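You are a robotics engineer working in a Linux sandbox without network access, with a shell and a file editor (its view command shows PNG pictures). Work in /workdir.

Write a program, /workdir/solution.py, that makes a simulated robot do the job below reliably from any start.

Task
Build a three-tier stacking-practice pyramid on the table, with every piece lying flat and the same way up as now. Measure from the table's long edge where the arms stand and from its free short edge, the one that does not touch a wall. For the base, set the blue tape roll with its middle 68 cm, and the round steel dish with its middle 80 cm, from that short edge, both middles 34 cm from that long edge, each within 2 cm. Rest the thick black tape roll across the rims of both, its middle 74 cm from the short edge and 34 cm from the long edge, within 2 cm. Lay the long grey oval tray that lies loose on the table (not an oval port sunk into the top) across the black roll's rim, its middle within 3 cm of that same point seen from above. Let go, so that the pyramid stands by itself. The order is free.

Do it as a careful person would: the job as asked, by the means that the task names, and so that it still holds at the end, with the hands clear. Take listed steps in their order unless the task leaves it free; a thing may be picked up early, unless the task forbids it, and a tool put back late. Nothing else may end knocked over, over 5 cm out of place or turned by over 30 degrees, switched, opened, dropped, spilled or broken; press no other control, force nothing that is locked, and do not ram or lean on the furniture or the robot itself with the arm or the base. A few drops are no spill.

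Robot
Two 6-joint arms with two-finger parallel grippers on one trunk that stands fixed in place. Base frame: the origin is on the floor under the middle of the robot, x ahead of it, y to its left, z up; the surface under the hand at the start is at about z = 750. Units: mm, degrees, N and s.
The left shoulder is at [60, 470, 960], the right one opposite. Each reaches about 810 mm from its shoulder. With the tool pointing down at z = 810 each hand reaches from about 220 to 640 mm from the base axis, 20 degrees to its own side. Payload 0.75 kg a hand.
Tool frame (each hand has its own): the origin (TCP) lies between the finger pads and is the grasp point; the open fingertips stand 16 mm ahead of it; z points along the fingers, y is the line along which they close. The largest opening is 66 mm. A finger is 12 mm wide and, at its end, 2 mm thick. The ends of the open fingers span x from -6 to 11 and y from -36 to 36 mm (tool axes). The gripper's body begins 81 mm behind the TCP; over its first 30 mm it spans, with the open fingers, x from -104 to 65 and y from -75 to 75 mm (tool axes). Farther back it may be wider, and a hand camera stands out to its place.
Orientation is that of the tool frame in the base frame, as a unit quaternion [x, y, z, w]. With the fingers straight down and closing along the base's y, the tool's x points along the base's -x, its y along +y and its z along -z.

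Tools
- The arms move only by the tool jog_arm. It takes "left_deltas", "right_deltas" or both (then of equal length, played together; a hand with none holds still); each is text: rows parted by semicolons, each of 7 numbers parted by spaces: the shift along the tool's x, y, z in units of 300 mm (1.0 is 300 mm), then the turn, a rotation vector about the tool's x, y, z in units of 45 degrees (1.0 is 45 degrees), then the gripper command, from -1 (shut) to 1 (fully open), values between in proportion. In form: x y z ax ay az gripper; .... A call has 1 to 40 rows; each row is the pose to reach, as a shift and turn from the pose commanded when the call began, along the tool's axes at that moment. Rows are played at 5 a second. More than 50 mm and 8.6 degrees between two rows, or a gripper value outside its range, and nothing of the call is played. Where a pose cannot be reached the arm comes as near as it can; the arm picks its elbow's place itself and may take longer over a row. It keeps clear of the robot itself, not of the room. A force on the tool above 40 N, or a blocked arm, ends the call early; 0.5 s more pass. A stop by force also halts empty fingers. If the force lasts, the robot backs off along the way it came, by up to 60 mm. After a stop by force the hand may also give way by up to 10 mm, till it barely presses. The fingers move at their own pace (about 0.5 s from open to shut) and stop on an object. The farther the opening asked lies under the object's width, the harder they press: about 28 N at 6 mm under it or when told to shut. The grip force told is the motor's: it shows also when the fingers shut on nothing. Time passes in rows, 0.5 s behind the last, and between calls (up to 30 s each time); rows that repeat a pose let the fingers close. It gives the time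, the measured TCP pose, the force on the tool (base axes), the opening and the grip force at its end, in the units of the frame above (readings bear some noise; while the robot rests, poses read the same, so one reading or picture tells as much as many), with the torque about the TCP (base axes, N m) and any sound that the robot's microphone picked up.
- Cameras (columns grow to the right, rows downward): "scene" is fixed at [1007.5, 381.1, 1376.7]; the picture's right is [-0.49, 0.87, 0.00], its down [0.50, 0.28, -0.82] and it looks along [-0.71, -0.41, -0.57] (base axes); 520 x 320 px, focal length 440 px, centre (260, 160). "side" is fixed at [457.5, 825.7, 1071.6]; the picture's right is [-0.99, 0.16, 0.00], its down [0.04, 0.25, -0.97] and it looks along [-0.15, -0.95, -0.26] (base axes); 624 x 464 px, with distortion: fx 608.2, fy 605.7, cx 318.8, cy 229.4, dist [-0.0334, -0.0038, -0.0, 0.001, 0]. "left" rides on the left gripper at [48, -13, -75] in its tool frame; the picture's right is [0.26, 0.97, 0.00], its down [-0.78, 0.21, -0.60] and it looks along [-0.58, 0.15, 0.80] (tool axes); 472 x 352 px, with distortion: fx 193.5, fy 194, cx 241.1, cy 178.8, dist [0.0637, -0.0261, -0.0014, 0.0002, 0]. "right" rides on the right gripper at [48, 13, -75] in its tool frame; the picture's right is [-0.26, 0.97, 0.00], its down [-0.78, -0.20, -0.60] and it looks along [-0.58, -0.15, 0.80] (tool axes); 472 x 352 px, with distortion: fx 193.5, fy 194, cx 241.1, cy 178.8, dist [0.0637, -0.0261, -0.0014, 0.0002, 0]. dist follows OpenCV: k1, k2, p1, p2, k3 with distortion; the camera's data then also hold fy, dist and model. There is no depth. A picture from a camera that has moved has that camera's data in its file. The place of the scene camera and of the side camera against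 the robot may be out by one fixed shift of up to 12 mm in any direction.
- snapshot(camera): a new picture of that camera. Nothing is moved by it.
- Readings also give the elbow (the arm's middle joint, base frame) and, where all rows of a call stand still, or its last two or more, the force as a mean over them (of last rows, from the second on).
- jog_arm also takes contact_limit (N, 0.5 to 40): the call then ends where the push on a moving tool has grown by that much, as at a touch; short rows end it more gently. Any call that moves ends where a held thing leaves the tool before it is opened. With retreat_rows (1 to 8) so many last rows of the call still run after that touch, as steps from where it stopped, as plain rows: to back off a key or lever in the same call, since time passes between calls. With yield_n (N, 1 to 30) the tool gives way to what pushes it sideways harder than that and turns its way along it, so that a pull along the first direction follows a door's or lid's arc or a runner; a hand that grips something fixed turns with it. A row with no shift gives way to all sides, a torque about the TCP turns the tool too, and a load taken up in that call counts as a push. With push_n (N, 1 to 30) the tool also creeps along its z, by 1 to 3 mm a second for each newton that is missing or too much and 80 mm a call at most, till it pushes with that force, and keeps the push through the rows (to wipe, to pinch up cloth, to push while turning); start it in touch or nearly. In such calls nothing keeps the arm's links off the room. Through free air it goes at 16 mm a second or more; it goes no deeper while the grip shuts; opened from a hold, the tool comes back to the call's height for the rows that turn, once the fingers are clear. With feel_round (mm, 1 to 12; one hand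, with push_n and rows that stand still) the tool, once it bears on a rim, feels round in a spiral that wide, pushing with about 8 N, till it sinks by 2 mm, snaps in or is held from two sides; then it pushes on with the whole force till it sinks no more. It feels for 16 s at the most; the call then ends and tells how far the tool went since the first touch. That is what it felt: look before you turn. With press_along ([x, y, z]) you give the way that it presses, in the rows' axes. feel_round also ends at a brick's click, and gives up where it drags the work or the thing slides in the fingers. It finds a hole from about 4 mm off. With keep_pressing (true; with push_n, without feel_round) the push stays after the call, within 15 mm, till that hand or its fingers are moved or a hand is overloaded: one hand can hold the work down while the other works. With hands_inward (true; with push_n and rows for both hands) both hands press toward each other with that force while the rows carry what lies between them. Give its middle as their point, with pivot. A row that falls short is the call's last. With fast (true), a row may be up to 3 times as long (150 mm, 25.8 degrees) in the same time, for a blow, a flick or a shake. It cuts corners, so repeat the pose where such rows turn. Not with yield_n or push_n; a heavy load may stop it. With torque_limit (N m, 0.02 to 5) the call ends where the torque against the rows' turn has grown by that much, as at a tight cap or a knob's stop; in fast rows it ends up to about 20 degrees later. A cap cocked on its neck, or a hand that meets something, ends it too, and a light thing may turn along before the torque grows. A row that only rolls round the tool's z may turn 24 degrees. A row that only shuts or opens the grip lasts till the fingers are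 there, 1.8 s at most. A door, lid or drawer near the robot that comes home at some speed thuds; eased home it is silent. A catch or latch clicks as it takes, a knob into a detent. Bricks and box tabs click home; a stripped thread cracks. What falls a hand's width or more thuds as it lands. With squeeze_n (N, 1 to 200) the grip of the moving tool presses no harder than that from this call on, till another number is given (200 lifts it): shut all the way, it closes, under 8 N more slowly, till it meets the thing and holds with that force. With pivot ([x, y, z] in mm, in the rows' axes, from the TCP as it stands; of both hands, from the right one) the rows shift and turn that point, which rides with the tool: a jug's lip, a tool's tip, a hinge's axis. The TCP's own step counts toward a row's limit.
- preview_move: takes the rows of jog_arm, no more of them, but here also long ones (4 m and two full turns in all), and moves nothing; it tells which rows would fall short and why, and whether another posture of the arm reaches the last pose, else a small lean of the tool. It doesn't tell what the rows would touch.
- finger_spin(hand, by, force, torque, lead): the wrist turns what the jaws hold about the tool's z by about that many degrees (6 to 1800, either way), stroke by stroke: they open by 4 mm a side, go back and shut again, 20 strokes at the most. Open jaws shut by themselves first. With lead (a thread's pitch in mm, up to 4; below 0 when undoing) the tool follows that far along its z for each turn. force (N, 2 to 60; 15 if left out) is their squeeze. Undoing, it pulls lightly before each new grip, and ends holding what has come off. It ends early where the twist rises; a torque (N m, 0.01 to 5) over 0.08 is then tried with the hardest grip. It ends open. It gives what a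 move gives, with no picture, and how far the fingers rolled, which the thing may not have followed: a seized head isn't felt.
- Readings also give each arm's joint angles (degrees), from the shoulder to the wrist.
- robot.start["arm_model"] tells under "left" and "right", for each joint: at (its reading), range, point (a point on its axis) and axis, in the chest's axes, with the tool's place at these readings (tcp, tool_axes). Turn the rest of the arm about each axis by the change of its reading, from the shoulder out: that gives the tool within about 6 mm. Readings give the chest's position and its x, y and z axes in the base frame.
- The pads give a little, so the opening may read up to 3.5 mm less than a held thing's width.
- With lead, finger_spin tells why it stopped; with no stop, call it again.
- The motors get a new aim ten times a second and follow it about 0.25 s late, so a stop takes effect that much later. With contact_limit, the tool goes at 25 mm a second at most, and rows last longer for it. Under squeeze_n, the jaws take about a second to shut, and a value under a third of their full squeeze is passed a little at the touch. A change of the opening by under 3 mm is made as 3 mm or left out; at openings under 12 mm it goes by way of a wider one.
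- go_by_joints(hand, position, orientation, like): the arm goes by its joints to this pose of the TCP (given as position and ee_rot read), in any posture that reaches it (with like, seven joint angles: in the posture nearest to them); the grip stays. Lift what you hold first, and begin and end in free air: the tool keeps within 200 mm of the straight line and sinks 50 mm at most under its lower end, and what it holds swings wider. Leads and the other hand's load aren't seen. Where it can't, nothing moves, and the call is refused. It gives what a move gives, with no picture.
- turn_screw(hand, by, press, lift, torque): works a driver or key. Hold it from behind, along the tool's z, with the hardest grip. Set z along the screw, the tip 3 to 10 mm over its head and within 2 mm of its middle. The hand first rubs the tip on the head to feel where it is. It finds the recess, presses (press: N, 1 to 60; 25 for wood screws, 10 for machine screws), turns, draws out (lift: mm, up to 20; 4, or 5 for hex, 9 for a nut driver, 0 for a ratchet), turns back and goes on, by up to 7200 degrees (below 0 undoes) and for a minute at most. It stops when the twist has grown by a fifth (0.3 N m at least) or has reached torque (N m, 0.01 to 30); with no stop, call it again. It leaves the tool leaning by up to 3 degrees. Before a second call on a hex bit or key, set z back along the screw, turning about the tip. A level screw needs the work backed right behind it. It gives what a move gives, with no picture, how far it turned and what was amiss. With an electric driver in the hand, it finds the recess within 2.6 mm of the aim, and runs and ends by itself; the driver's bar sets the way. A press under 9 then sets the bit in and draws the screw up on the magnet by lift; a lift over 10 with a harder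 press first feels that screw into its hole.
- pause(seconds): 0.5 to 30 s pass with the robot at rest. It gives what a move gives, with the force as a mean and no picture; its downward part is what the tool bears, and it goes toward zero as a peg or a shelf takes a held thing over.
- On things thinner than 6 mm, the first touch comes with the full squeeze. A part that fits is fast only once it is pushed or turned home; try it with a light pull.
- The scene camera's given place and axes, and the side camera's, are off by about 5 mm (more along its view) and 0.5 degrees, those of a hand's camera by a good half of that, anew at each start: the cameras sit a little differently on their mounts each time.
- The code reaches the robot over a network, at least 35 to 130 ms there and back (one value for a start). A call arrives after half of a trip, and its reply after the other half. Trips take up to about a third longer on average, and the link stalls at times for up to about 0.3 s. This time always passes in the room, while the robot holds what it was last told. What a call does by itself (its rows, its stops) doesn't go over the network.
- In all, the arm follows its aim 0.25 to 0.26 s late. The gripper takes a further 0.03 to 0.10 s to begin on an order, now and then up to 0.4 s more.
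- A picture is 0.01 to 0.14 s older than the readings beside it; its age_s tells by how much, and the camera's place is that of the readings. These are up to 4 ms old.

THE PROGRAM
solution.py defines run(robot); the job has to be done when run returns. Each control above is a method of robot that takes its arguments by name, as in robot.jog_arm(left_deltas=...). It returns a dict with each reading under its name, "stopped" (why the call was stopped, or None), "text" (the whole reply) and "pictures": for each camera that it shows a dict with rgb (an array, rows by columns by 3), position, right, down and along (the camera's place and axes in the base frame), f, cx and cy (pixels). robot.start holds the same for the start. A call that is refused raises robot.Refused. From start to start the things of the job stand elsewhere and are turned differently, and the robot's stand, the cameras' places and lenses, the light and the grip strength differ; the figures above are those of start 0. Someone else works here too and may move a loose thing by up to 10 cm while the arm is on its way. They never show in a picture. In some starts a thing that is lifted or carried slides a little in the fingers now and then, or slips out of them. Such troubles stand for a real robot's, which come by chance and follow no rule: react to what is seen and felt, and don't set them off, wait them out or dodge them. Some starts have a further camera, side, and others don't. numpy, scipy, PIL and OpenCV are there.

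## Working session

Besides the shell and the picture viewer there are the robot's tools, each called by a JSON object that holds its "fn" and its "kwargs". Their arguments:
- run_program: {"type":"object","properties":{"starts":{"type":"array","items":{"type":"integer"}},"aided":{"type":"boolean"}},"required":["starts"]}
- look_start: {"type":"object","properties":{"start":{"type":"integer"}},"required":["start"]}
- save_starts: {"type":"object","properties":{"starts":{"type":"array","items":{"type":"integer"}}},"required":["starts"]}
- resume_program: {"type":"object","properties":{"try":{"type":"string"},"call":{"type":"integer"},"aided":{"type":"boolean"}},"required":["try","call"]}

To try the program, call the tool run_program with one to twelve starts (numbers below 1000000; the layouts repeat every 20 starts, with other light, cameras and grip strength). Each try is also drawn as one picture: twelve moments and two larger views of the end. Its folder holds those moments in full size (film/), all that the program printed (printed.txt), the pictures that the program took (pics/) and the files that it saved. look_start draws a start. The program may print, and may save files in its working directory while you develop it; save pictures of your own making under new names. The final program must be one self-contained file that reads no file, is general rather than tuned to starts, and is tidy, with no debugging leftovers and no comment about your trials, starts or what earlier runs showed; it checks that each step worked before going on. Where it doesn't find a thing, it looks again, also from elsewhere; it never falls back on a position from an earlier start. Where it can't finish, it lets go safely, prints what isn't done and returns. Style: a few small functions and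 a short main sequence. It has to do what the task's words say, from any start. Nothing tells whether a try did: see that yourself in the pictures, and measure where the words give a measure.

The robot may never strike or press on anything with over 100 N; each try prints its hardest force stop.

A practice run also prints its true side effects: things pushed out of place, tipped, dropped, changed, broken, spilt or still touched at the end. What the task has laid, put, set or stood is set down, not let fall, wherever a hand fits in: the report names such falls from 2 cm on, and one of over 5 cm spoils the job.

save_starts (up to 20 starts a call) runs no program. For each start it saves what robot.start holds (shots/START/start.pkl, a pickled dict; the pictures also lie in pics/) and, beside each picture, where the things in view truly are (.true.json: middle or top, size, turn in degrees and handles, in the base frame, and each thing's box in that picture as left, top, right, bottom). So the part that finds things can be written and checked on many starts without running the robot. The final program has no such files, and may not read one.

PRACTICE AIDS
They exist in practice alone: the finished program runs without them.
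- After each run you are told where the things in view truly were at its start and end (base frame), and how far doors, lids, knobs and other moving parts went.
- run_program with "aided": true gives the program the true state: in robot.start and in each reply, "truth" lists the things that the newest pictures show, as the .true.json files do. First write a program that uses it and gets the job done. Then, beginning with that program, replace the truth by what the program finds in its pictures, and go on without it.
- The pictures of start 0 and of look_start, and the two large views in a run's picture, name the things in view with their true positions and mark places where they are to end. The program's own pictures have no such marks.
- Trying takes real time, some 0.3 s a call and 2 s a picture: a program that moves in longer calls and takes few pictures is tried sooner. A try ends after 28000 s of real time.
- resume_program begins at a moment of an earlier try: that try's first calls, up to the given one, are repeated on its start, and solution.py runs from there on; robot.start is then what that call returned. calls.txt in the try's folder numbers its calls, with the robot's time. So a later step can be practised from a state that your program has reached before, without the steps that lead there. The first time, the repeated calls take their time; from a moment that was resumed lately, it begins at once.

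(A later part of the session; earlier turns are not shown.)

{"fn": "run_program", "kwargs": {"starts": [7,8,9,10,11,12,13,14], "aided": true}}

```text
start 7: the program ran to its end; ended at 324 s after 224 calls; force stops 0; side effects: none; picture: runs/006_start7/film.png
truly, at the start (base frame, mm): masking tape middle [480.0, 93.0, 762.0], turned -13.0 degrees; left table side top [650.0, 110.0, 750.0], turned -90.0 degrees; steel parts dish middle [530.0, -178.0, 762.0], turned -90.0 degrees; duct tape middle [314.0, 57.0, 774.0], turned 11.0 degrees; left cable port cover middle [303.0, -189.0, 761.0], turned -90.0 degrees; slotted screw middle [620.0, 322.0, 787.0], turned to 1080.0 degrees (shut 0.0, open 1080.0); small cross-head screw middle [620.0, 372.0, 787.0], turned to 1080.0 degrees (shut 0.0, open 1080.0); screw practice block middle [620.0, 372.0, 767.0], turned -90.0 degrees
truly, at the end (base frame, mm): masking tape middle [586.0, 173.0, 762.0], turned -14.0 degrees; left table side top [650.0, 110.0, 750.0], turned -90.0 degrees; steel parts dish middle [587.0, 54.0, 762.0], turned -62.0 degrees; duct tape middle [587.0, 111.0, 799.0], turned 9.0 degrees; left cable port cover middle [596.0, 112.0, 834.0], turned 164.0 degrees; small cross-head screw middle [620.0, 372.0, 787.0], turned to 1080.0 degrees (shut 0.0, open 1080.0); slotted screw middle [620.0, 322.0, 787.0], turned to 1080.0 degrees (shut 0.0, open 1080.0); screw practice block middle [620.0, 372.0, 767.0], turned -90.0 degrees
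truly, parts that move: slotted screw turns from 0 (shut) to 1080 (open) degrees: 1080 at the start, 1080 to 1080 on the way, 1080 at the end; small cross-head screw turns from 0 (shut) to 1080 (open) degrees: 1080 at the start, 1080 to 1080 on the way, 1080 at the end; big cross-head screw turns from 0 (shut) to 1080 (open) degrees: 1080 at the start, 1080 to 1080 on the way, 1080 at the end; battery tester slider slides from 0 (shut) to 16 (open) mm: -0 at the start, -0 to -0 on the way, -0 at the end
Trying again: the blue tape roll is not where it was.
The pyramid stands.
calls 224 cpu 11

start 8: the program ran to its end; ended at 298 s after 198 calls; force stops 0; side effects: none; picture: runs/006_start8/film.png
truly, at the start (base frame, mm): masking tape middle [440.0, 127.0, 762.0], turned 87.0 degrees; left table side top [550.0, 10.0, 750.0], turned -90.0 degrees; steel parts dish middle [488.0, -191.0, 762.0], turned -178.0 degrees; duct tape middle [326.0, -24.0, 774.0], turned 175.0 degrees; left cable port cover middle [388.0, -236.0, 761.0], turned -90.0 degrees; screw practice block middle [520.0, 311.0, 767.0], turned -90.0 degrees
truly, at the end (base frame, mm): masking tape middle [490.0, 72.0, 762.0], turned 103.0 degrees; left table side top [550.0, 10.0, 750.0], turned -90.0 degrees; steel parts dish middle [489.0, -46.0, 762.0], turned -164.0 degrees; duct tape middle [486.0, 12.0, 799.0], turned 175.0 degrees; left cable port cover middle [488.0, 9.0, 834.0], turned -106.0 degrees; big cross-head screw middle [520.0, 361.0, 788.0], turned to 1080.0 degrees (shut 0.0, open 1080.0); right wing nut middle [350.0, 570.0, 771.0], turned -90.0 degrees; screw practice block middle [520.0, 311.0, 767.0], turned -90.0 degrees; steel stud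 plate middle [350.0, 600.0, 762.0], turned -90.0 degrees; left wing nut middle [350.0, 630.0, 771.0], turned -90.0 degrees; battery tester slider middle [525.0, 652.0, 778.0], slid to -0.0 (shut 0.0, open 16.0); battery tester middle [550.0, 620.0, 765.0], turned -90.0 degrees
truly, parts that move: big cross-head screw turns from 0 (shut) to 1080 (open) degrees: 1080 at the start, 1080 to 1080 on the way, 1080 at the end; battery tester slider slides from 0 (shut) to 16 (open) mm: -0 at the start, -0 to -0 on the way, -0 at the end; test box switch turns from -9 (shut) to 9 (open) degrees: -9 at the start, -9 to -9 on the way, -9 at the end; slotted screw turns from 0 (shut) to 1080 (open) degrees: 1080 at the start, 1080 to 1080 on the way, 1080 at the end; left tray link turns from 0 (shut) to 120 (open) degrees: 120 at the start, 120 to 120 on the way, 120 at the end
Trying again: the steel dish is not where it was.
Stopped: no hand can get at the oval tray. Not in place: oval tray.
calls 198 cpu 12

start 9: the program ran to its end; ended at 261 s after 194 calls; force stops 0; side effects: none; picture: runs/006_start9/film.png
truly, at the start (base frame, mm): masking tape middle [267.0, 324.0, 762.0], turned 177.0 degrees; left table side top [600.0, 60.0, 750.0], turned -90.0 degrees; steel parts dish middle [384.0, -150.0, 762.0], turned -90.0 degrees; duct tape middle [330.0, 63.0, 774.0], turned -13.0 degrees; left cable port cover middle [256.0, -229.0, 761.0], turned -90.0 degrees; slotted screw middle [474.0, 350.0, 787.0], turned to 1080.0 degrees (shut 0.0, open 1080.0); small cross-head screw middle [474.0, 400.0, 787.0], turned to 1080.0 degrees (shut 0.0, open 1080.0); screw practice block middle [474.0, 400.0, 767.0], turned -90.0 degrees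; big cross-head screw middle [474.0, 450.0, 788.0], turned to 1080.0 degrees (shut 0.0, open 1080.0)
truly, at the end (base frame, mm): masking tape middle [543.0, 127.0, 762.0], turned -152.0 degrees; left table side top [600.0, 60.0, 750.0], turned -90.0 degrees; steel parts dish middle [541.0, 12.0, 762.0], turned -117.0 degrees; duct tape middle [543.0, 65.0, 799.0], turned -13.0 degrees; left cable port cover middle [541.0, 65.0, 834.0], turned 171.0 degrees; small cross-head screw middle [474.0, 400.0, 787.0], turned to 1080.0 degrees (shut 0.0, open 1080.0); slotted screw middle [474.0, 350.0, 787.0], turned to 1080.0 degrees (shut 0.0, open 1080.0); big cross-head screw middle [474.0, 450.0, 788.0], turned to 1080.0 degrees (shut 0.0, open 1080.0); screw practice block middle [474.0, 400.0, 767.0], turned -90.0 degrees; steel stud plate middle [400.0, 650.0, 762.0], turned -90.0 degrees
truly, parts that move: slotted screw turns from 0 (shut) to 1080 (open) degrees: 1080 at the start, 1080 to 1080 on the way, 1080 at the end; small cross-head screw turns from 0 (shut) to 1080 (open) degrees: 1080 at the start, 1080 to 1080 on the way, 1080 at the end; big cross-head screw turns from 0 (shut) to 1080 (open) degrees: 1080 at the start, 1080 to 1080 on the way, 1080 at the end; battery tester slider slides from 0 (shut) to 16 (open) mm: -0 at the start, -0 to -0 on the way, -0 at the end
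The pyramid stands.
calls 194 cpu 10

start 10: the program ran to its end; ended at 302 s after 212 calls; force stops 0; side effects: none; picture: runs/006_start10/film.png
truly, at the start (base frame, mm): masking tape middle [396.0, 130.0, 762.0], turned 90.0 degrees; left table side top [600.0, 60.0, 750.0], turned -90.0 degrees; steel parts dish middle [367.0, -150.0, 762.0], turned -90.0 degrees; duct tape middle [257.0, 146.0, 774.0], turned 102.0 degrees; left cable port cover middle [241.0, -111.0, 761.0], turned -90.0 degrees; screw practice block middle [457.0, 400.0, 767.0], turned -90.0 degrees; big cross-head screw middle [457.0, 450.0, 788.0], turned to 1080.0 degrees (shut 0.0, open 1080.0)
truly, at the end (base frame, mm): masking tape middle [545.0, 125.0, 762.0], turned 120.0 degrees; left table side top [600.0, 60.0, 750.0], turned -90.0 degrees; steel parts dish middle [544.0, 8.0, 762.0], turned -150.0 degrees; duct tape middle [544.0, 67.0, 799.0], turned 153.0 degrees; left cable port cover middle [548.0, 67.0, 834.0], turned -43.0 degrees; small cross-head screw middle [457.0, 400.0, 787.0], turned to 1080.0 degrees (shut 0.0, open 1080.0); slotted screw middle [457.0, 350.0, 787.0], turned to 1080.0 degrees (shut 0.0, open 1080.0); big cross-head screw middle [457.0, 450.0, 788.0], turned to 1080.0 degrees (shut 0.0, open 1080.0); screw practice block middle [457.0, 400.0, 767.0], turned -90.0 degrees; right wing nut middle [400.0, 620.0, 771.0], turned -90.0 degrees; steel stud plate middle [400.0, 650.0, 762.0], turned -90.0 degrees; left wing nut middle [400.0, 680.0, 771.0], turned -90.0 degrees
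truly, parts that move: big cross-head screw turns from 0 (shut) to 1080 (open) degrees: 1080 at the start, 1080 to 1080 on the way, 1080 at the end; slotted screw turns from 0 (shut) to 1080 (open) degrees: 1080 at the start, 1080 to 1080 on the way, 1080 at the end; small cross-head screw turns from 0 (shut) to 1080 (open) degrees: 1080 at the start, 1080 to 1080 on the way, 1080 at the end; battery tester slider slides from 0 (shut) to 16 (open) mm: -0 at the start, -0 to -0 on the way, -0 at the end
Trying again: the black tape roll has moved.
The pyramid stands.
calls 212 cpu 11

start 11: the program ran to its end; ended at 233 s after 181 calls; force stops 0; side effects: none; picture: runs/006_start11/film.png
truly, at the start (base frame, mm): masking tape middle [321.0, 185.0, 762.0], turned -168.0 degrees; left table side top [600.0, -40.0, 750.0], turned -90.0 degrees; steel parts dish middle [405.0, -250.0, 762.0], turned -90.0 degrees; duct tape middle [358.0, -13.0, 774.0], turned 27.0 degrees; left cable port cover middle [235.0, -258.0, 761.0], turned -90.0 degrees; small cross-head screw middle [495.0, 300.0, 787.0], turned to 1080.0 degrees (shut 0.0, open 1080.0); screw practice block middle [495.0, 300.0, 767.0], turned -90.0 degrees; big cross-head screw middle [495.0, 350.0, 788.0], turned to 1080.0 degrees (shut 0.0, open 1080.0)
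truly, at the end (base frame, mm): masking tape middle [539.0, 26.0, 762.0], turned -172.0 degrees; left table side top [600.0, -40.0, 750.0], turned -90.0 degrees; steel parts dish middle [536.0, -103.0, 762.0], turned -92.0 degrees; duct tape middle [536.0, -45.0, 799.0], turned 20.0 degrees; left cable port cover middle [540.0, -42.0, 834.0], turned -156.0 degrees; big cross-head screw middle [495.0, 350.0, 788.0], turned to 1080.0 degrees (shut 0.0, open 1080.0); small cross-head screw middle [495.0, 300.0, 787.0], turned to 1080.0 degrees (shut 0.0, open 1080.0); screw practice block middle [495.0, 300.0, 767.0], turned -90.0 degrees; steel stud plate middle [400.0, 550.0, 762.0], turned -90.0 degrees; battery tester slider middle [575.0, 602.0, 778.0], slid to -0.0 (shut 0.0, open 16.0); battery tester middle [600.0, 570.0, 765.0], turned -90.0 degrees
truly, parts that move: small cross-head screw turns from 0 (shut) to 1080 (open) degrees: 1080 at the start, 1080 to 1080 on the way, 1080 at the end; big cross-head screw turns from 0 (shut) to 1080 (open) degrees: 1080 at the start, 1080 to 1080 on the way, 1080 at the end; battery tester slider slides from 0 (shut) to 16 (open) mm: -0 at the start, -0 to -0 on the way, -0 at the end; slotted screw turns from 0 (shut) to 1080 (open) degrees: 1080 at the start, 1080 to 1080 on the way, 1080 at the end
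Trying again: the blue tape roll is not where it was.
The pyramid stands.
calls 181 cpu 9

start 12: the program ran to its end; ended at 341 s after 254 calls; force stops 0; side effects: none; picture: runs/006_start12/film.png
truly, at the start (base frame, mm): masking tape middle [341.0, 179.0, 762.0], turned 102.0 degrees; left table side top [550.0, 10.0, 750.0], turned -90.0 degrees; steel parts dish middle [376.0, -200.0, 762.0], turned -90.0 degrees; duct tape middle [274.0, -11.0, 774.0], turned -24.0 degrees; left cable port cover middle [254.0, -203.0, 761.0], turned -90.0 degrees; screw practice block middle [466.0, 350.0, 767.0], turned -90.0 degrees; big cross-head screw middle [466.0, 400.0, 788.0], turned to 1080.0 degrees (shut 0.0, open 1080.0)
truly, at the end (base frame, mm): masking tape middle [493.0, 73.0, 762.0], turned 117.0 degrees; left table side top [550.0, 10.0, 750.0], turned -90.0 degrees; steel parts dish middle [491.0, -49.0, 762.0], turned -25.0 degrees; duct tape middle [490.0, 16.0, 799.0], turned 0.0 degrees; left cable port cover middle [492.0, 12.0, 834.0], turned -153.0 degrees; big cross-head screw middle [466.0, 400.0, 788.0], turned to 1080.0 degrees (shut 0.0, open 1080.0); screw practice block middle [466.0, 350.0, 767.0], turned -90.0 degrees; steel stud plate middle [350.0, 600.0, 762.0], turned -90.0 degrees; battery tester slider middle [525.0, 652.0, 778.0], slid to -0.0 (shut 0.0, open 16.0); battery tester middle [550.0, 620.0, 765.0], turned -90.0 degrees
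truly, parts that move: big cross-head screw turns from 0 (shut) to 1080 (open) degrees: 1080 at the start, 1080 to 1080 on the way, 1080 at the end; battery tester slider slides from 0 (shut) to 16 (open) mm: -0 at the start, -0 to -0 on the way, -0 at the end; slotted screw turns from 0 (shut) to 1080 (open) degrees: 1080 at the start, 1080 to 1080 on the way, 1080 at the end; test box switch turns from -9 (shut) to 9 (open) degrees: -9 at the start, -9 to -9 on the way, -9 at the end; small cross-head screw turns from 0 (shut) to 1080 (open) degrees: 1080 at the start, 1080 to 1080 on the way, 1080 at the end
Trying again: the left arm was stopped: stopped in row 3 (left hand): the held thing left the tool; the commanded pose is now the measured one.
Trying again: the blue tape roll is not where it was.
Trying again: the right arm was stopped: stopped in row 3 (right hand): the held thing left the tool; the commanded pose is now the measured one.
Trying again: the left arm was stopped: stopped in row 8 (left hand): the held thing left the tool; the commanded pose is now the measured one.
The pyramid stands.
calls 254 cpu 14

start 13: the program ran to its end; ended at 210 s after 161 calls; force stops 0; side effects: none; picture: runs/006_start13/film.png
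truly, at the start (base frame, mm): masking tape middle [338.0, 313.0, 762.0], turned -6.0 degrees; left table side top [550.0, 10.0, 750.0], turned -90.0 degrees; steel parts dish middle [501.0, -200.0, 762.0], turned 0.0 degrees; duct tape middle [277.0, 19.0, 774.0], turned -11.0 degrees; left cable port cover middle [292.0, -172.0, 761.0], turned -90.0 degrees; slotted screw middle [520.0, 333.0, 787.0], turned to 1080.0 degrees (shut 0.0, open 1080.0); small cross-head screw middle [520.0, 383.0, 787.0], turned to 1080.0 degrees (shut 0.0, open 1080.0); screw practice block middle [520.0, 383.0, 767.0], turned -90.0 degrees; big cross-head screw middle [520.0, 433.0, 788.0], turned to 1080.0 degrees (shut 0.0, open 1080.0)
truly, at the end (base frame, mm): masking tape middle [491.0, 70.0, 762.0], turned -5.0 degrees; left table side top [550.0, 10.0, 750.0], turned -90.0 degrees; steel parts dish middle [489.0, -50.0, 762.0], turned 1.0 degrees; duct tape middle [490.0, 16.0, 799.0], turned -10.0 degrees; left cable port cover middle [495.0, 7.0, 834.0], turned -111.0 degrees; small cross-head screw middle [520.0, 383.0, 787.0], turned to 1080.0 degrees (shut 0.0, open 1080.0); big cross-head screw middle [520.0, 433.0, 788.0], turned to 1080.0 degrees (shut 0.0, open 1080.0); slotted screw middle [520.0, 333.0, 787.0], turned to 1080.0 degrees (shut 0.0, open 1080.0); right wing nut middle [350.0, 570.0, 771.0], turned -90.0 degrees; screw practice block middle [520.0, 383.0, 767.0], turned -90.0 degrees; steel stud plate middle [350.0, 600.0, 762.0], turned -90.0 degrees; left wing nut middle [350.0, 630.0, 771.0], turned -90.0 degrees; battery tester slider middle [525.0, 652.0, 778.0], slid to -0.0 (shut 0.0, open 16.0); battery tester middle [550.0, 620.0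, 765.0], turned -90.0 degrees
truly, parts that move: slotted screw turns from 0 (shut) to 1080 (open) degrees: 1080 at the start, 1080 to 1080 on the way, 1080 at the end; small cross-head screw turns from 0 (shut) to 1080 (open) degrees: 1080 at the start, 1080 to 1080 on the way, 1080 at the end; big cross-head screw turns from 0 (shut) to 1080 (open) degrees: 1080 at the start, 1080 to 1080 on the way, 1080 at the end; battery tester slider slides from 0 (shut) to 16 (open) mm: -0 at the start, -0 to -0 on the way, -0 at the end
Trying again: the right hand cannot reach its aim.
The pyramid stands.
calls 161 cpu 8

start 14: the program ran to its end; ended at 180 s after 132 calls; force stops 0; side effects: none; picture: runs/006_start14/film.png
truly, at the start (base frame, mm): masking tape middle [248.0, 379.0, 762.0], turned 3.0 degrees; left table side top [500.0, 110.0, 750.0], turned -90.0 degrees; steel parts dish middle [430.0, -75.0, 762.0], turned 6.0 degrees; duct tape middle [285.0, 195.0, 774.0], turned 132.0 degrees; left cable port cover middle [254.0, -130.0, 761.0], turned -90.0 degrees; slotted screw middle [470.0, 462.0, 787.0], turned to 1080.0 degrees (shut 0.0, open 1080.0); small cross-head screw middle [470.0, 512.0, 787.0], turned to 1080.0 degrees (shut 0.0, open 1080.0); screw practice block middle [470.0, 512.0, 767.0], turned -90.0 degrees; big cross-head screw middle [470.0, 562.0, 788.0], turned to 1080.0 degrees (shut 0.0, open 1080.0); test box switch middle [700.0, 582.0, 793.0], turned to -9.0 degrees (shut -9.0, open 9.0); right wing nut middle [300.0, 670.0, 771.0], turned -90.0 degrees
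truly, at the end (base frame, mm): masking tape middle [442.0, 171.0, 762.0], turned 2.0 degrees; left table side top [500.0, 110.0, 750.0], turned -90.0 degrees; steel parts dish middle [438.0, 46.0, 762.0], turned -6.0 degrees; duct tape middle [443.0, 112.0, 799.0], turned 133.0 degrees; left cable port cover middle [443.0, 107.0, 834.0], turned -87.0 degrees; slotted screw middle [470.0, 462.0, 787.0], turned to 1080.0 degrees (shut 0.0, open 1080.0); small cross-head screw middle [470.0, 512.0, 787.0], turned to 1080.0 degrees (shut 0.0, open 1080.0); screw practice block middle [470.0, 512.0, 767.0], turned -90.0 degrees; big cross-head screwdriver middle [395.0, -675.0, 760.0], turned -72.0 degrees; right wing nut middle [300.0, 670.0, 771.0], turned -90.0 degrees; left tray link middle [658.0, -557.0, 851.0], turned to 120.0 degrees (shut 0.0, open 120.0); mains tester screwdriver middle [464.0, -669.0, 756.0], turned -61.0 degrees; toolbox latch middle [541.0, -689.0, 810.0], turned to 160.0 degrees (shut 0.0, open 160.0); steel stud plate middle [300.0, 700.0, 762.0], turned -90.0 degrees
truly, parts that move: slotted screw turns from 0 (shut) to 1080 (open) degrees: 1080 at the start, 1080 to 1080 on the way, 1080 at the end; small cross-head screw turns from 0 (shut) to 1080 (open) degrees: 1080 at the start, 1080 to 1080 on the way, 1080 at the end; big cross-head screw turns from 0 (shut) to 1080 (open) degrees: 1080 at the start, 1080 to 1080 on the way, 1080 at the end; test box switch turns from -9 (shut) to 9 (open) degrees: -9 at the start, -9 to -9 on the way, -9 at the end; left tray link turns from 0 (shut) to 120 (open) degrees: 120 at the start, 120 to 120 on the way, 120 at the end; toolbox latch turns from 0 (shut) to 160 (open) degrees: 160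 at the start, 160 to 160 on the way, 160 at the end; battery tester slider slides from 0 (shut) to 16 (open) mm: -0 at the start, -0 to -0 on the way, -0 at the end
The pyramid stands.
calls 132 cpu 6
```

```bash
cd /workdir/runs && for s in 7 8 9 10; do echo "== $s"; grep -v '  go' 006_start$s/notes.txt | grep -v 'at grasp True\|shut\|carry at' | cut -c1-170 | tail -n +6; done
```

```text
== 7
[33] state oval  [-288 -298  -73] t0 d[-1  1  0] | black [-278  -53  -25] t0 d[-2  0  0] | steel [ -62 -227    0] t1 d[-2  1  0] | blue  [-112  -77    0] t0 d[-2  0  1]
[33] plan blue tape roll left cost 25 tilt 20 at [ 1.5 47. ] turn -0 r [483.6 529.9] to [591.5 168.7 750. ]
[42] new body blue tape roll [546.4  64.  749.9] tilt 0.1 [   3.4 1749.4    2.9]
[49] state oval  [-288 -298  -73] t0 d[-1  1  0] | black [-278  -53  -25] t0 d[-2  0  0] | steel [ -62 -227    0] t1 d[-2  1  0] | blue  [ -46 -105    0] t0 d[-3 -1  1]
[49] plan blue tape roll left cost 34 tilt 30 at [-38.6 -26.9] turn -0 r [525.  501.2] to [591.5 168.5 750. ]
[60] load 0.71 51 [ 0.7 -0.2 -1.4] [ 0.3 -1.2  0.4] tilt 1.1 15.6 d[ 1 -1 -2]
[63] load 0.73 53 [-0.2 -0.2  1.1] [-1.2 -0.8 -0.2] tilt 1.8 15.6 d[ 0 -1  0]
[81] state oval  [-288 -298  -73] t0 d[-1  1  1] | black [-278  -53  -25] t0 d[-2  0  0] | steel [ -62 -226    0] t1 d[-2  2  0] | blue  [-7  3  0] t0 d[-3  0  1]
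[81] plan steel dish right cost 6 tilt 14 at [ 15.6 -46.7] turn -15 r [531.1 505.4] to [420. -20. 750.]
[92] load 1.00 59 [ 0.3 -3.6 -8.1] [-9.6 -1.9  0.3] tilt 9.7 1.9 d[-2  2 -1]
[95] load 0.76 45 [-0.  -0.7 -0.6] [-0.4 -0.2  0.5] tilt 1.8 1.9 d[-3  2  0]
[110] state oval  [-288 -296  -73] t0 d[-1  3  0] | black [-278  -52  -25] t1 d[-2  1  0] | blue  [-8  3  0] t0 d[-4  0  1] | steel [-172  -64    1] t0 d[-3  3  0]
[110] plan steel dish left cost 44 tilt 14 at [-7.9 48.6] turn 45 r [529.6 587. ] to [595.6  44.2 750. ]
[122] load 1.00 56 [ 1.4  2.3 -6.5] [8.6 2.1 1.5] tilt 8.9 3.1 d[-2  2  0]
[126] load 1.00 55 [-0.1  0.4 -0.4] [0.6 1.2 0.4] tilt 1.2 3.2 d[-3  0  1]
[142] state oval  [-288 -297  -73] t0 d[-1  2  0] | black [-278  -52  -25] t1 d[-2  1  0] | blue  [-7  3  0] t0 d[-3  0  1] | steel [-6  6  0] t1 d[-3  2 -1]
[142] plan black tape roll left cost 40 tilt 30 at [13.6 46.1] turn -0 r [392.6 543.9] to [596.5 101.5 775. ]
[154] load 1.00 38 [-0.   0.8  0.4] [-0.3 -0.3 -0.2] tilt 0.4 21.4 d[-2  0 -1]
[158] load 0.83 48 [ 4.4  0.6 -1.2] [-0.3 -0.8  2.5] tilt 0.7 21.4 d[ 1  0 -3]
[168] state oval  [-288 -298  -73] t0 d[-1  1  1] | blue  [-5  2  0] t0 d[-1 -1  1] | steel [-5  4  0] t1 d[-2  0 -1] | black [-5  0  0] t1 d[-1 -2  0]
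[168] plan oval tray right cost 9 tilt 4 at [-2.5 26.2] turn -90 r [399.9 518.5] to [440. -80. 750.]
[180] load 0.98 44 [-1.   3.6 -4.6] [ 6.2  2.8 -0.4] tilt 7.0 1.4 d[-1  1 -1]
[183] load 1.00 45 [ 1.3  0.2 -1. ] [-0.4 -3.2  0.5] tilt 3.5 1.4 d[-2  1 -2]
[199] state blue  [-7  3  0] t0 d[-3  0  1] | steel [-5  4  0] t1 d[-2  0 -1] | black [-7  2  0] t1 d[-4  0  0] | oval  [-155 -184  -73] t0 d[-2  1  0]
[199] plan oval tray left cost 75 tilt 30 at [ -0.2 -26.2] turn -15 r [583.  547.9] to [597.1 102.3 823. ]
[211] load 1.00 48 [-0.6  0.6 -3.7] [ 0.5 -1.  -1.3] tilt 1.2 1.4 d[-3 -1 -4]
[214] load 1.00 50 [-0.4  0.6 -0.2] [0.3 0.2 0.4] tilt 1.8 1.4 d[-3 -2 -4]
[224] state blue  [-6  1  0] t0 d[-2 -2  1] | steel [-5  3  0] t1 d[-2 -1  0] | black [-7  0 -1] t1 d[-4 -2 -1] | oval  [3 0 0] t0 d[-3 -2  0]
== 8
[28] state oval  [ -99 -248  -73] t0 d[ 3 -2  0] | black [-162  -37  -25] t0 d[ 2 -3  0] | steel [   0 -142    0] t1 d[ 2 -1  0] | blue  [-49  54   0] t0 d[ 1 -3  0]
[28] plan blue tape roll left cost 10 tilt 0 at [-7.4 46.6] turn 15 r [472.8 538.5] to [485.6  74.3 750. ]
[40] load 0.98 40 [ 0.2  0.2 -0.1] [-2.   0.1  0.3] tilt 1.8 15.4 d[ 2 -4 -1]
[43] load 1.00 38 [-0.2  0.8  0.1] [0.9 0.6 0.1] tilt 1.0 15.4 d[ 2 -3 -1]
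[44] new body oval tray [ 401.8 -113.5  750. ] tilt 0.0 [   2.6 3231.3   12.7]
[53] new body oval tray [ 385.8 -235.9  749.5] tilt 0.3 [   5.3 3006.1    4.9]
[53] state oval  [ -99 -251  -74] t0 d[ 3 -5  0] | black [-162  -37  -25] t0 d[ 2 -3  0] | steel [   1 -143    0] t1 d[ 3 -2  0] | blue  [1 0 0] t0 d[ 1 -2  0]
[53] plan steel dish right cost 4 tilt 14 at [ -7.9 -48.6] turn -15 r [444.9 509.2] to [485.2 -45.5 750. ]
[58] new body steel dish [ 530.6 -251.2  750. ] tilt 0.4 [  16.  1889.     5.7]
[65] state oval  [ -98 -246  -72] t0 d[4 0 1] | black [-162  -37  -26] t0 d[ 2 -3 -1] | steel [  46 -207    0] t0 d[ 1 -1  0] | blue  [1 0 0] t0 d[ 1 -2  0]
[65] plan steel dish right cost 5 tilt 14 at [-29.5 -39.4] turn -0 r [433.3 504. ] to [484.9 -45.  750. ]
[76] load 1.00 46 [-5.  -2.3 -6.5] [-7.1  6.4  1.9] tilt 9.7 2.1 d[ 2  0 -2]
[80] load 1.00 46 [-0.  -0.4 -6.4] [-2.5  3.3 -0.9] tilt 3.4 2.1 d[-1 -4  4]
[92] state oval  [ -99 -247  -72] t1 d[ 3 -1  1] | black [-162  -37  -26] t0 d[ 2 -3 -1] | blue  [0 0 0] t0 d[ 0 -2  0] | steel [-12 -11   0] t0 d[ 1 -1  0]
[92] plan steel dish right cost 5 tilt 14 at [-42.6 -24.6] turn 0 r [497.5 513.2] to [488.1 -41.5 750. ]
[103] load 1.00 64 [-2.8 -2.4 -9.6] [-7.5  7.2 -0.2] tilt 10.0 2.1 d[ 2 -2 -3]
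[106] load 0.98 63 [-0.4  0.3 -1.5] [-0.5  0.3  0. ] tilt 0.2 2.1 d[ 2 -2 -2]
[116] state oval  [ -98 -246  -73] t1 d[4 0 1] | black [-162  -36  -26] t0 d[ 2 -2 -1] | blue  [1 0 0] t0 d[ 1 -2  1] | steel [1 2 0] t1 d[ 2 -2  0]
[116] plan black tape roll left cost 30 tilt 20 at [-46. -14.] turn -0 r [485.2 545.3] to [488.   16.1 775. ]
[127] load 0.94 33 [ 0.3 -0.5 -2. ] [ 0.  -0.9  0.4] tilt 0.9 17.9 d[ 4 -1 -3]
[131] load 0.78 31 [-0.9 -1.9 -1.8] [-1.1  1.5 -1.2] tilt 2.4 17.9 d[ 2 -3 -5]
[151] state oval  [ -99 -247  -73] t1 d[ 3 -1  0] | blue  [0 1 0] t0 d[ 0 -1  0] | steel [0 2 0] t1 d[ 1 -2  0] | black [-3  1 -1] t1 d[ 1 -1 -1]
[151] plan oval tray right cost 44 tilt 30 at [ -0.2 -26.2] turn -15 r [323.3 546.1] to [489.4  16.3 823. ]
[163] load 1.00 36 [-2.2 -2.2 -4.7] [-4.5  1.   3.1] tilt 4.6 1.4 d[ 2  0 -3]
[167] load 0.95 36 [ 1.  -0.3  0.1] [-1.3 -0.7 -1.4] tilt 1.2 1.4 d[ 1 -1 -2]
[168] new body black tape roll [489.1  19.5 774.8] tilt 0.4 [ 7.  30.9 17. ]
[181] new body oval tray [493.7  15.4 821.9] tilt 14.3 [102.6  67.5   1. ]
[187] missing ['steel dish']
[188] new body oval tray [490.1  20.8 821.7] tilt 1.4 [ 4.9 88.9 27.4]
[192] new body oval tray [717.7 153.8 751.8] tilt 1.0 [  22.7 6895.5   20.6]
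[195] new body steel dish [489.  -41.6 750. ] tilt 0.1 [7.6 7.7 2.1]
[198] state black [-1  3 -2] t1 d[ 3  1 -2] | blue  [1 2 0] t1 d[1 0 1] | oval  [233 140 -71] t1 d[235 141 -71] | steel [1 4 0] t0 d[2 0 0]
== 9
[28] state oval  [-287 -291  -73] t1 d[-3 -2  0] | black [-213   -4  -26] t1 d[-3 -6 -1] | steel [-159 -154    0] t0 d[-3 -4  0] | blue  [-275  198    0] t1 d[-2 -6  1]
[28] plan blue tape roll left cost 16 tilt 0 at [-7.4 46.6] turn 30 r [229.1 550.2] to [545.2 125.1 750. ]
[39] load 1.00 56 [ 0.4  0.8 -0.1] [-1.   0.1  0.4] tilt 0.9 15.2 d[-3 -6  0]
[43] load 1.00 56 [ 0.1 -0.2  0.1] [-0.2 -0.3 -0. ] tilt 1.0 15.2 d[-2 -7  0]
[52] state oval  [-287 -292  -73] t1 d[-3 -3  1] | black [-213   -4  -26] t1 d[-2 -7 -1] | steel [-159 -155    0] t0 d[-3 -5  0] | blue  [0 0 0] t0 d[-3 -7  1]
[52] plan steel dish right cost 36 tilt 14 at [ -7.9 -48.6] turn -30 r [381.8 583.1] to [545.9   5.8 750. ]
[64] load 1.00 45 [-0.1 -4.7 -7.3] [-10.8   1.2  -0.3] tilt 11.0 2.0 d[-4 -5 -1]
[68] load 0.98 44 [-2.  -0.6 -3.1] [-2.   3.4  0.8] tilt 3.5 2.0 d[-4 -7  2]
[81] state oval  [-287 -293  -73] t2 d[-3 -4  0] | black [-212   -5  -26] t0 d[-2 -7 -1] | blue  [ 0 -1  0] t0 d[-3 -8  1] | steel [-21 -18   0] t0 d[-3 -7  0]
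[81] plan steel dish left cost 55 tilt 14 at [-48.2   9.9] turn 0 r [572.2 574.7] to [549.3   9.7 750. ]
[92] load 1.00 51 [-3.6  0.7 -6. ] [0.9 9.1 0.4] tilt 9.4 3.3 d[-4 -7 -1]
[95] load 1.00 52 [-0.1 -0.3  0.2] [-0.   0.5  0.1] tilt 0.3 3.3 d[-3 -7 -1]
[105] state oval  [-288 -293  -73] t2 d[-3 -4  0] | black [-212   -5  -27] t0 d[-2 -7 -2] | blue  [ 0 -1  0] t0 d[-3 -8  1] | steel [-3  5  0] t1 d[-4 -7  0]
[105] plan black tape roll left cost 34 tilt 20 at [-46. -14.] turn 0 r [415.1 554.1] to [548.9  67.4 775. ]
[116] load 0.86 31 [-0.4 -1.5 -0.3] [-2.4 -0.1 -0.3] tilt 2.6 19.5 d[-2 -7 -1]
[120] load 0.97 37 [ 0.5  1.1 -0.2] [ 0.4 -0.2  0.7] tilt 0.4 19.5 d[-2 -6 -2]
[129] state oval  [-288 -293  -73] t2 d[-3 -4  0] | blue  [ 0 -1  0] t0 d[-3 -8  0] | steel [-2  4  0] t1 d[-3 -8 -1] | black [ 0 -3  0] t0 d[-3 -8  0]
[129] plan oval tray right cost 9 tilt 4 at [-2.5 26.2] turn -75 r [351.5 522. ] to [340.   0. 750.]
[140] load 1.00 35 [-0.8  4.1 -4.2] [ 8.   1.9 -0.8] tilt 6.2 1.7 d[-2 -2 -1]
[143] load 1.00 36 [-0.9 -0.4 -2.1] [ 2.1  1.7 -1.2] tilt 2.4 1.3 d[ 2 -5  1]
[156] state blue  [ 0 -1  0] t0 d[-3 -8  0] | steel [-1  5  0] t1 d[-3 -7  0] | black [ 0 -2 -1] t1 d[-3 -7 -1] | oval  [-211  -74  -73] t0 d[-2 -6  0]
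[156] plan oval tray left cost 40 tilt 30 at [ -0.2 -26.2] turn -30 r [499.5 530.9] to [548.8  67.2 823. ]
[169] load 0.98 43 [-1.3 -1.2 -3.5] [-2.7  0.6  1. ] tilt 2.8 1.3 d[-2 -6 -2]
[173] load 0.80 44 [ 1.7 -0.4 -7.7] [-1.8 -5.8 -5.3] tilt 5.1 1.3 d[-2 -6  0]
[193] missing ['steel dish']
[194] new body steel dish [547.   12.3 750. ] tilt 0.0 [4.5 8.  1.6]
[194] state black [-1 -2 -2] t1 d[-4 -8 -2] | blue  [0 0 0] t0 d[-3 -7  1] | oval  [-1 -2  0] t0 d[-2 -7  0] | steel [-2  5  0] t0 d[-3 -7 -1]
== 10
[28] state oval  [-301 -172  -74] t0 d[-2 -1 -1] | black [-285   82  -26] t0 d[-2 -4 -1] | steel [-175 -151    0] t1 d[-2 -1 -1] | blue  [-147    6    0] t0 d[-3 -4  0]
[28] plan blue tape roll left cost 14 tilt 0 at [-7.4 46.6] turn 30 r [434.7 543.7] to [538.9 127.2 750. ]
[40] load 1.00 32 [ 0.2 -0.5 -1.3] [-1.1  0.3  0.2] tilt 1.3 15.4 d[-3 -4 -3]
[43] load 0.97 33 [-0.8 -0.7 -2.9] [ 0.2  1.2 -0.3] tilt 1.2 15.4 d[-3 -6 -2]
[53] state oval  [-301 -174  -74] t0 d[-2 -3 -1] | black [-285   81  -26] t0 d[-2 -5 -1] | steel [-175 -153    0] t1 d[-2 -3 -1] | blue  [ 1 -1  0] t0 d[-4 -6  1]
[53] plan steel dish right cost 35 tilt 14 at [ 15.6 -46.7] turn -60 r [402.7 579.7] to [538.9   8.5 750. ]
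[66] load 0.35 17 [-0.8  1.1 -0.6] [ 0.7 -0.4  0.4] tilt 1.3 2.4 d[-4 -1 16]
[70] load 0.80 44 [ -0.4  -5.  -12.5] [-12.7  -2.4   0.5] tilt 12.3 2.2 d[-5 -1  5]
[71] new body oval tray [379.  -63.7 837.2] tilt 6.3 [1510.3  609.1    4. ]
[83] new body oval tray [ 243.1 -103.8  749.9] tilt 0.3 [ 13.8 311.2   4.6]
[83] state oval  [-299 -173  -73] t0 d[ 0 -2  0] | black [-285   81  -26] t0 d[-2 -5 -1] | blue  [ 1 -1  0] t0 d[-4 -6  1] | steel [-15 -18   1] t0 d[-4 -4  0]
[83] plan steel dish left cost 49 tilt 14 at [-44.5 -21.1] turn 0 r [570.9 568.4] to [541.6  11.4 750. ]
[94] load 1.00 66 [-3.3 -1.4 -8.3] [-0.1 10.4 -1. ] tilt 10.5 2.9 d[-4 -2  0]
[97] load 0.98 65 [-0.3 -0.4 -0.6] [0.1 0.6 0. ] tilt 0.4 2.6 d[-5 -2  0]
[108] state oval  [-300 -172  -74] t1 d[-1 -1  0] | black [-285   82  -26] t0 d[-2 -4 -1] | blue  [2 0 0] t1 d[-3 -5  1] | steel [0 5 0] t1 d[-4 -3  0]
[108] plan black tape roll left cost 32 tilt 20 at [39.7 27.3] turn 45 r [304.2 543.9] to [537.5  69.7 775. ]
[120] load 1.00 36 [ 3.  -1.9 -0.7] [-1.2 -0.5  1.5] tilt 1.4 18.9 d[-3 -5 -1]
[124] load 1.00 35 [ 0.3  0.8 -0.8] [ 0.5  0.5 -0.2] tilt 0.5 18.9 d[-1 -6 -2]
[134] state oval  [-300 -173  -74] t1 d[-1 -2 -1] | blue  [ 2 -1  0] t0 d[-3 -6  1] | steel [0 3 0] t1 d[-4 -5  0] | black [ 1 -1 -1] t0 d[-3 -5 -1]
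[134] plan oval tray left cost 40 tilt 30 at [ -0.2 -26.2] turn 60 r [525.3 521. ] to [535.7  70.1 823. ]
[145] load 1.00 33 [-1.2 -1.5 -2.6] [-4.2  0.9  1.1] tilt 3.5 1.5 d[-5 -1 -5]
[148] load 0.86 32 [-1.6 -2.8 -7.1] [-8.6 -0.3 -0.2] tilt 6.7 1.3 d[-4 -4  1]
[149] new body black tape roll [491.7  50.5 735.8] tilt 3.9 [53.1 39.2 10.1]
[150] load 0.40 14 [ 0.9  0.  -1.4] [-2.6 -6.   1.4] tilt 7.4 1.3 d[-7 -5  9]
[152] load 0.97 33 [-3.  -1.7 -5.1] [-4.7  3.5  1.7] tilt 6.4 1.3 d[-5 -2  4]
[175] missing ['black tape roll']
[176] new body black tape roll [537.3  69.8 775.1] tilt 1.0 [ 5.2  4.9 23.5]
[176] state oval  [-300 -175  -75] t1 d[-2 -2 -1] | steel [0 3 0] t1 d[-4 -4  0] | blue  [2 0 0] t1 d[-3 -5  1] | black [2 0 0] t1 d[-2 -4  0]
[176] plan oval tray left cost 54 tilt 30 at [ 21.8 -26.2] turn 45 r [507.1 510.3] to [535.4  69.8 823. ]
[178] new body oval tray [ 235.8 -105.3  750.5] tilt 0.9 [ 4.7 30.4 24.8]
[188] load 0.97 35 [-1.2 -2.9 -5. ] [-6.5  0.5  0.7] tilt 6.3 1.5 d[-5 -1 -5]
[192] load 0.97 36 [-0.2  0.1 -1.1] [-0.9 -0.3  0.4] tilt 0.8 1.5 d[-7 -5 -4]
[193] new body black tape roll [536.1  66.3 775.2] tilt 0.9 [10.1 44.  27.9]
[212] state steel [-1  4  0] t1 d[-5 -4  0] | blue  [2 0 0] t1 d[-3 -5  1] | black [-1  2  0] t1 d[-5 -5  0] | oval  [5 2 0] t1 d[-3 -5  1]
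```

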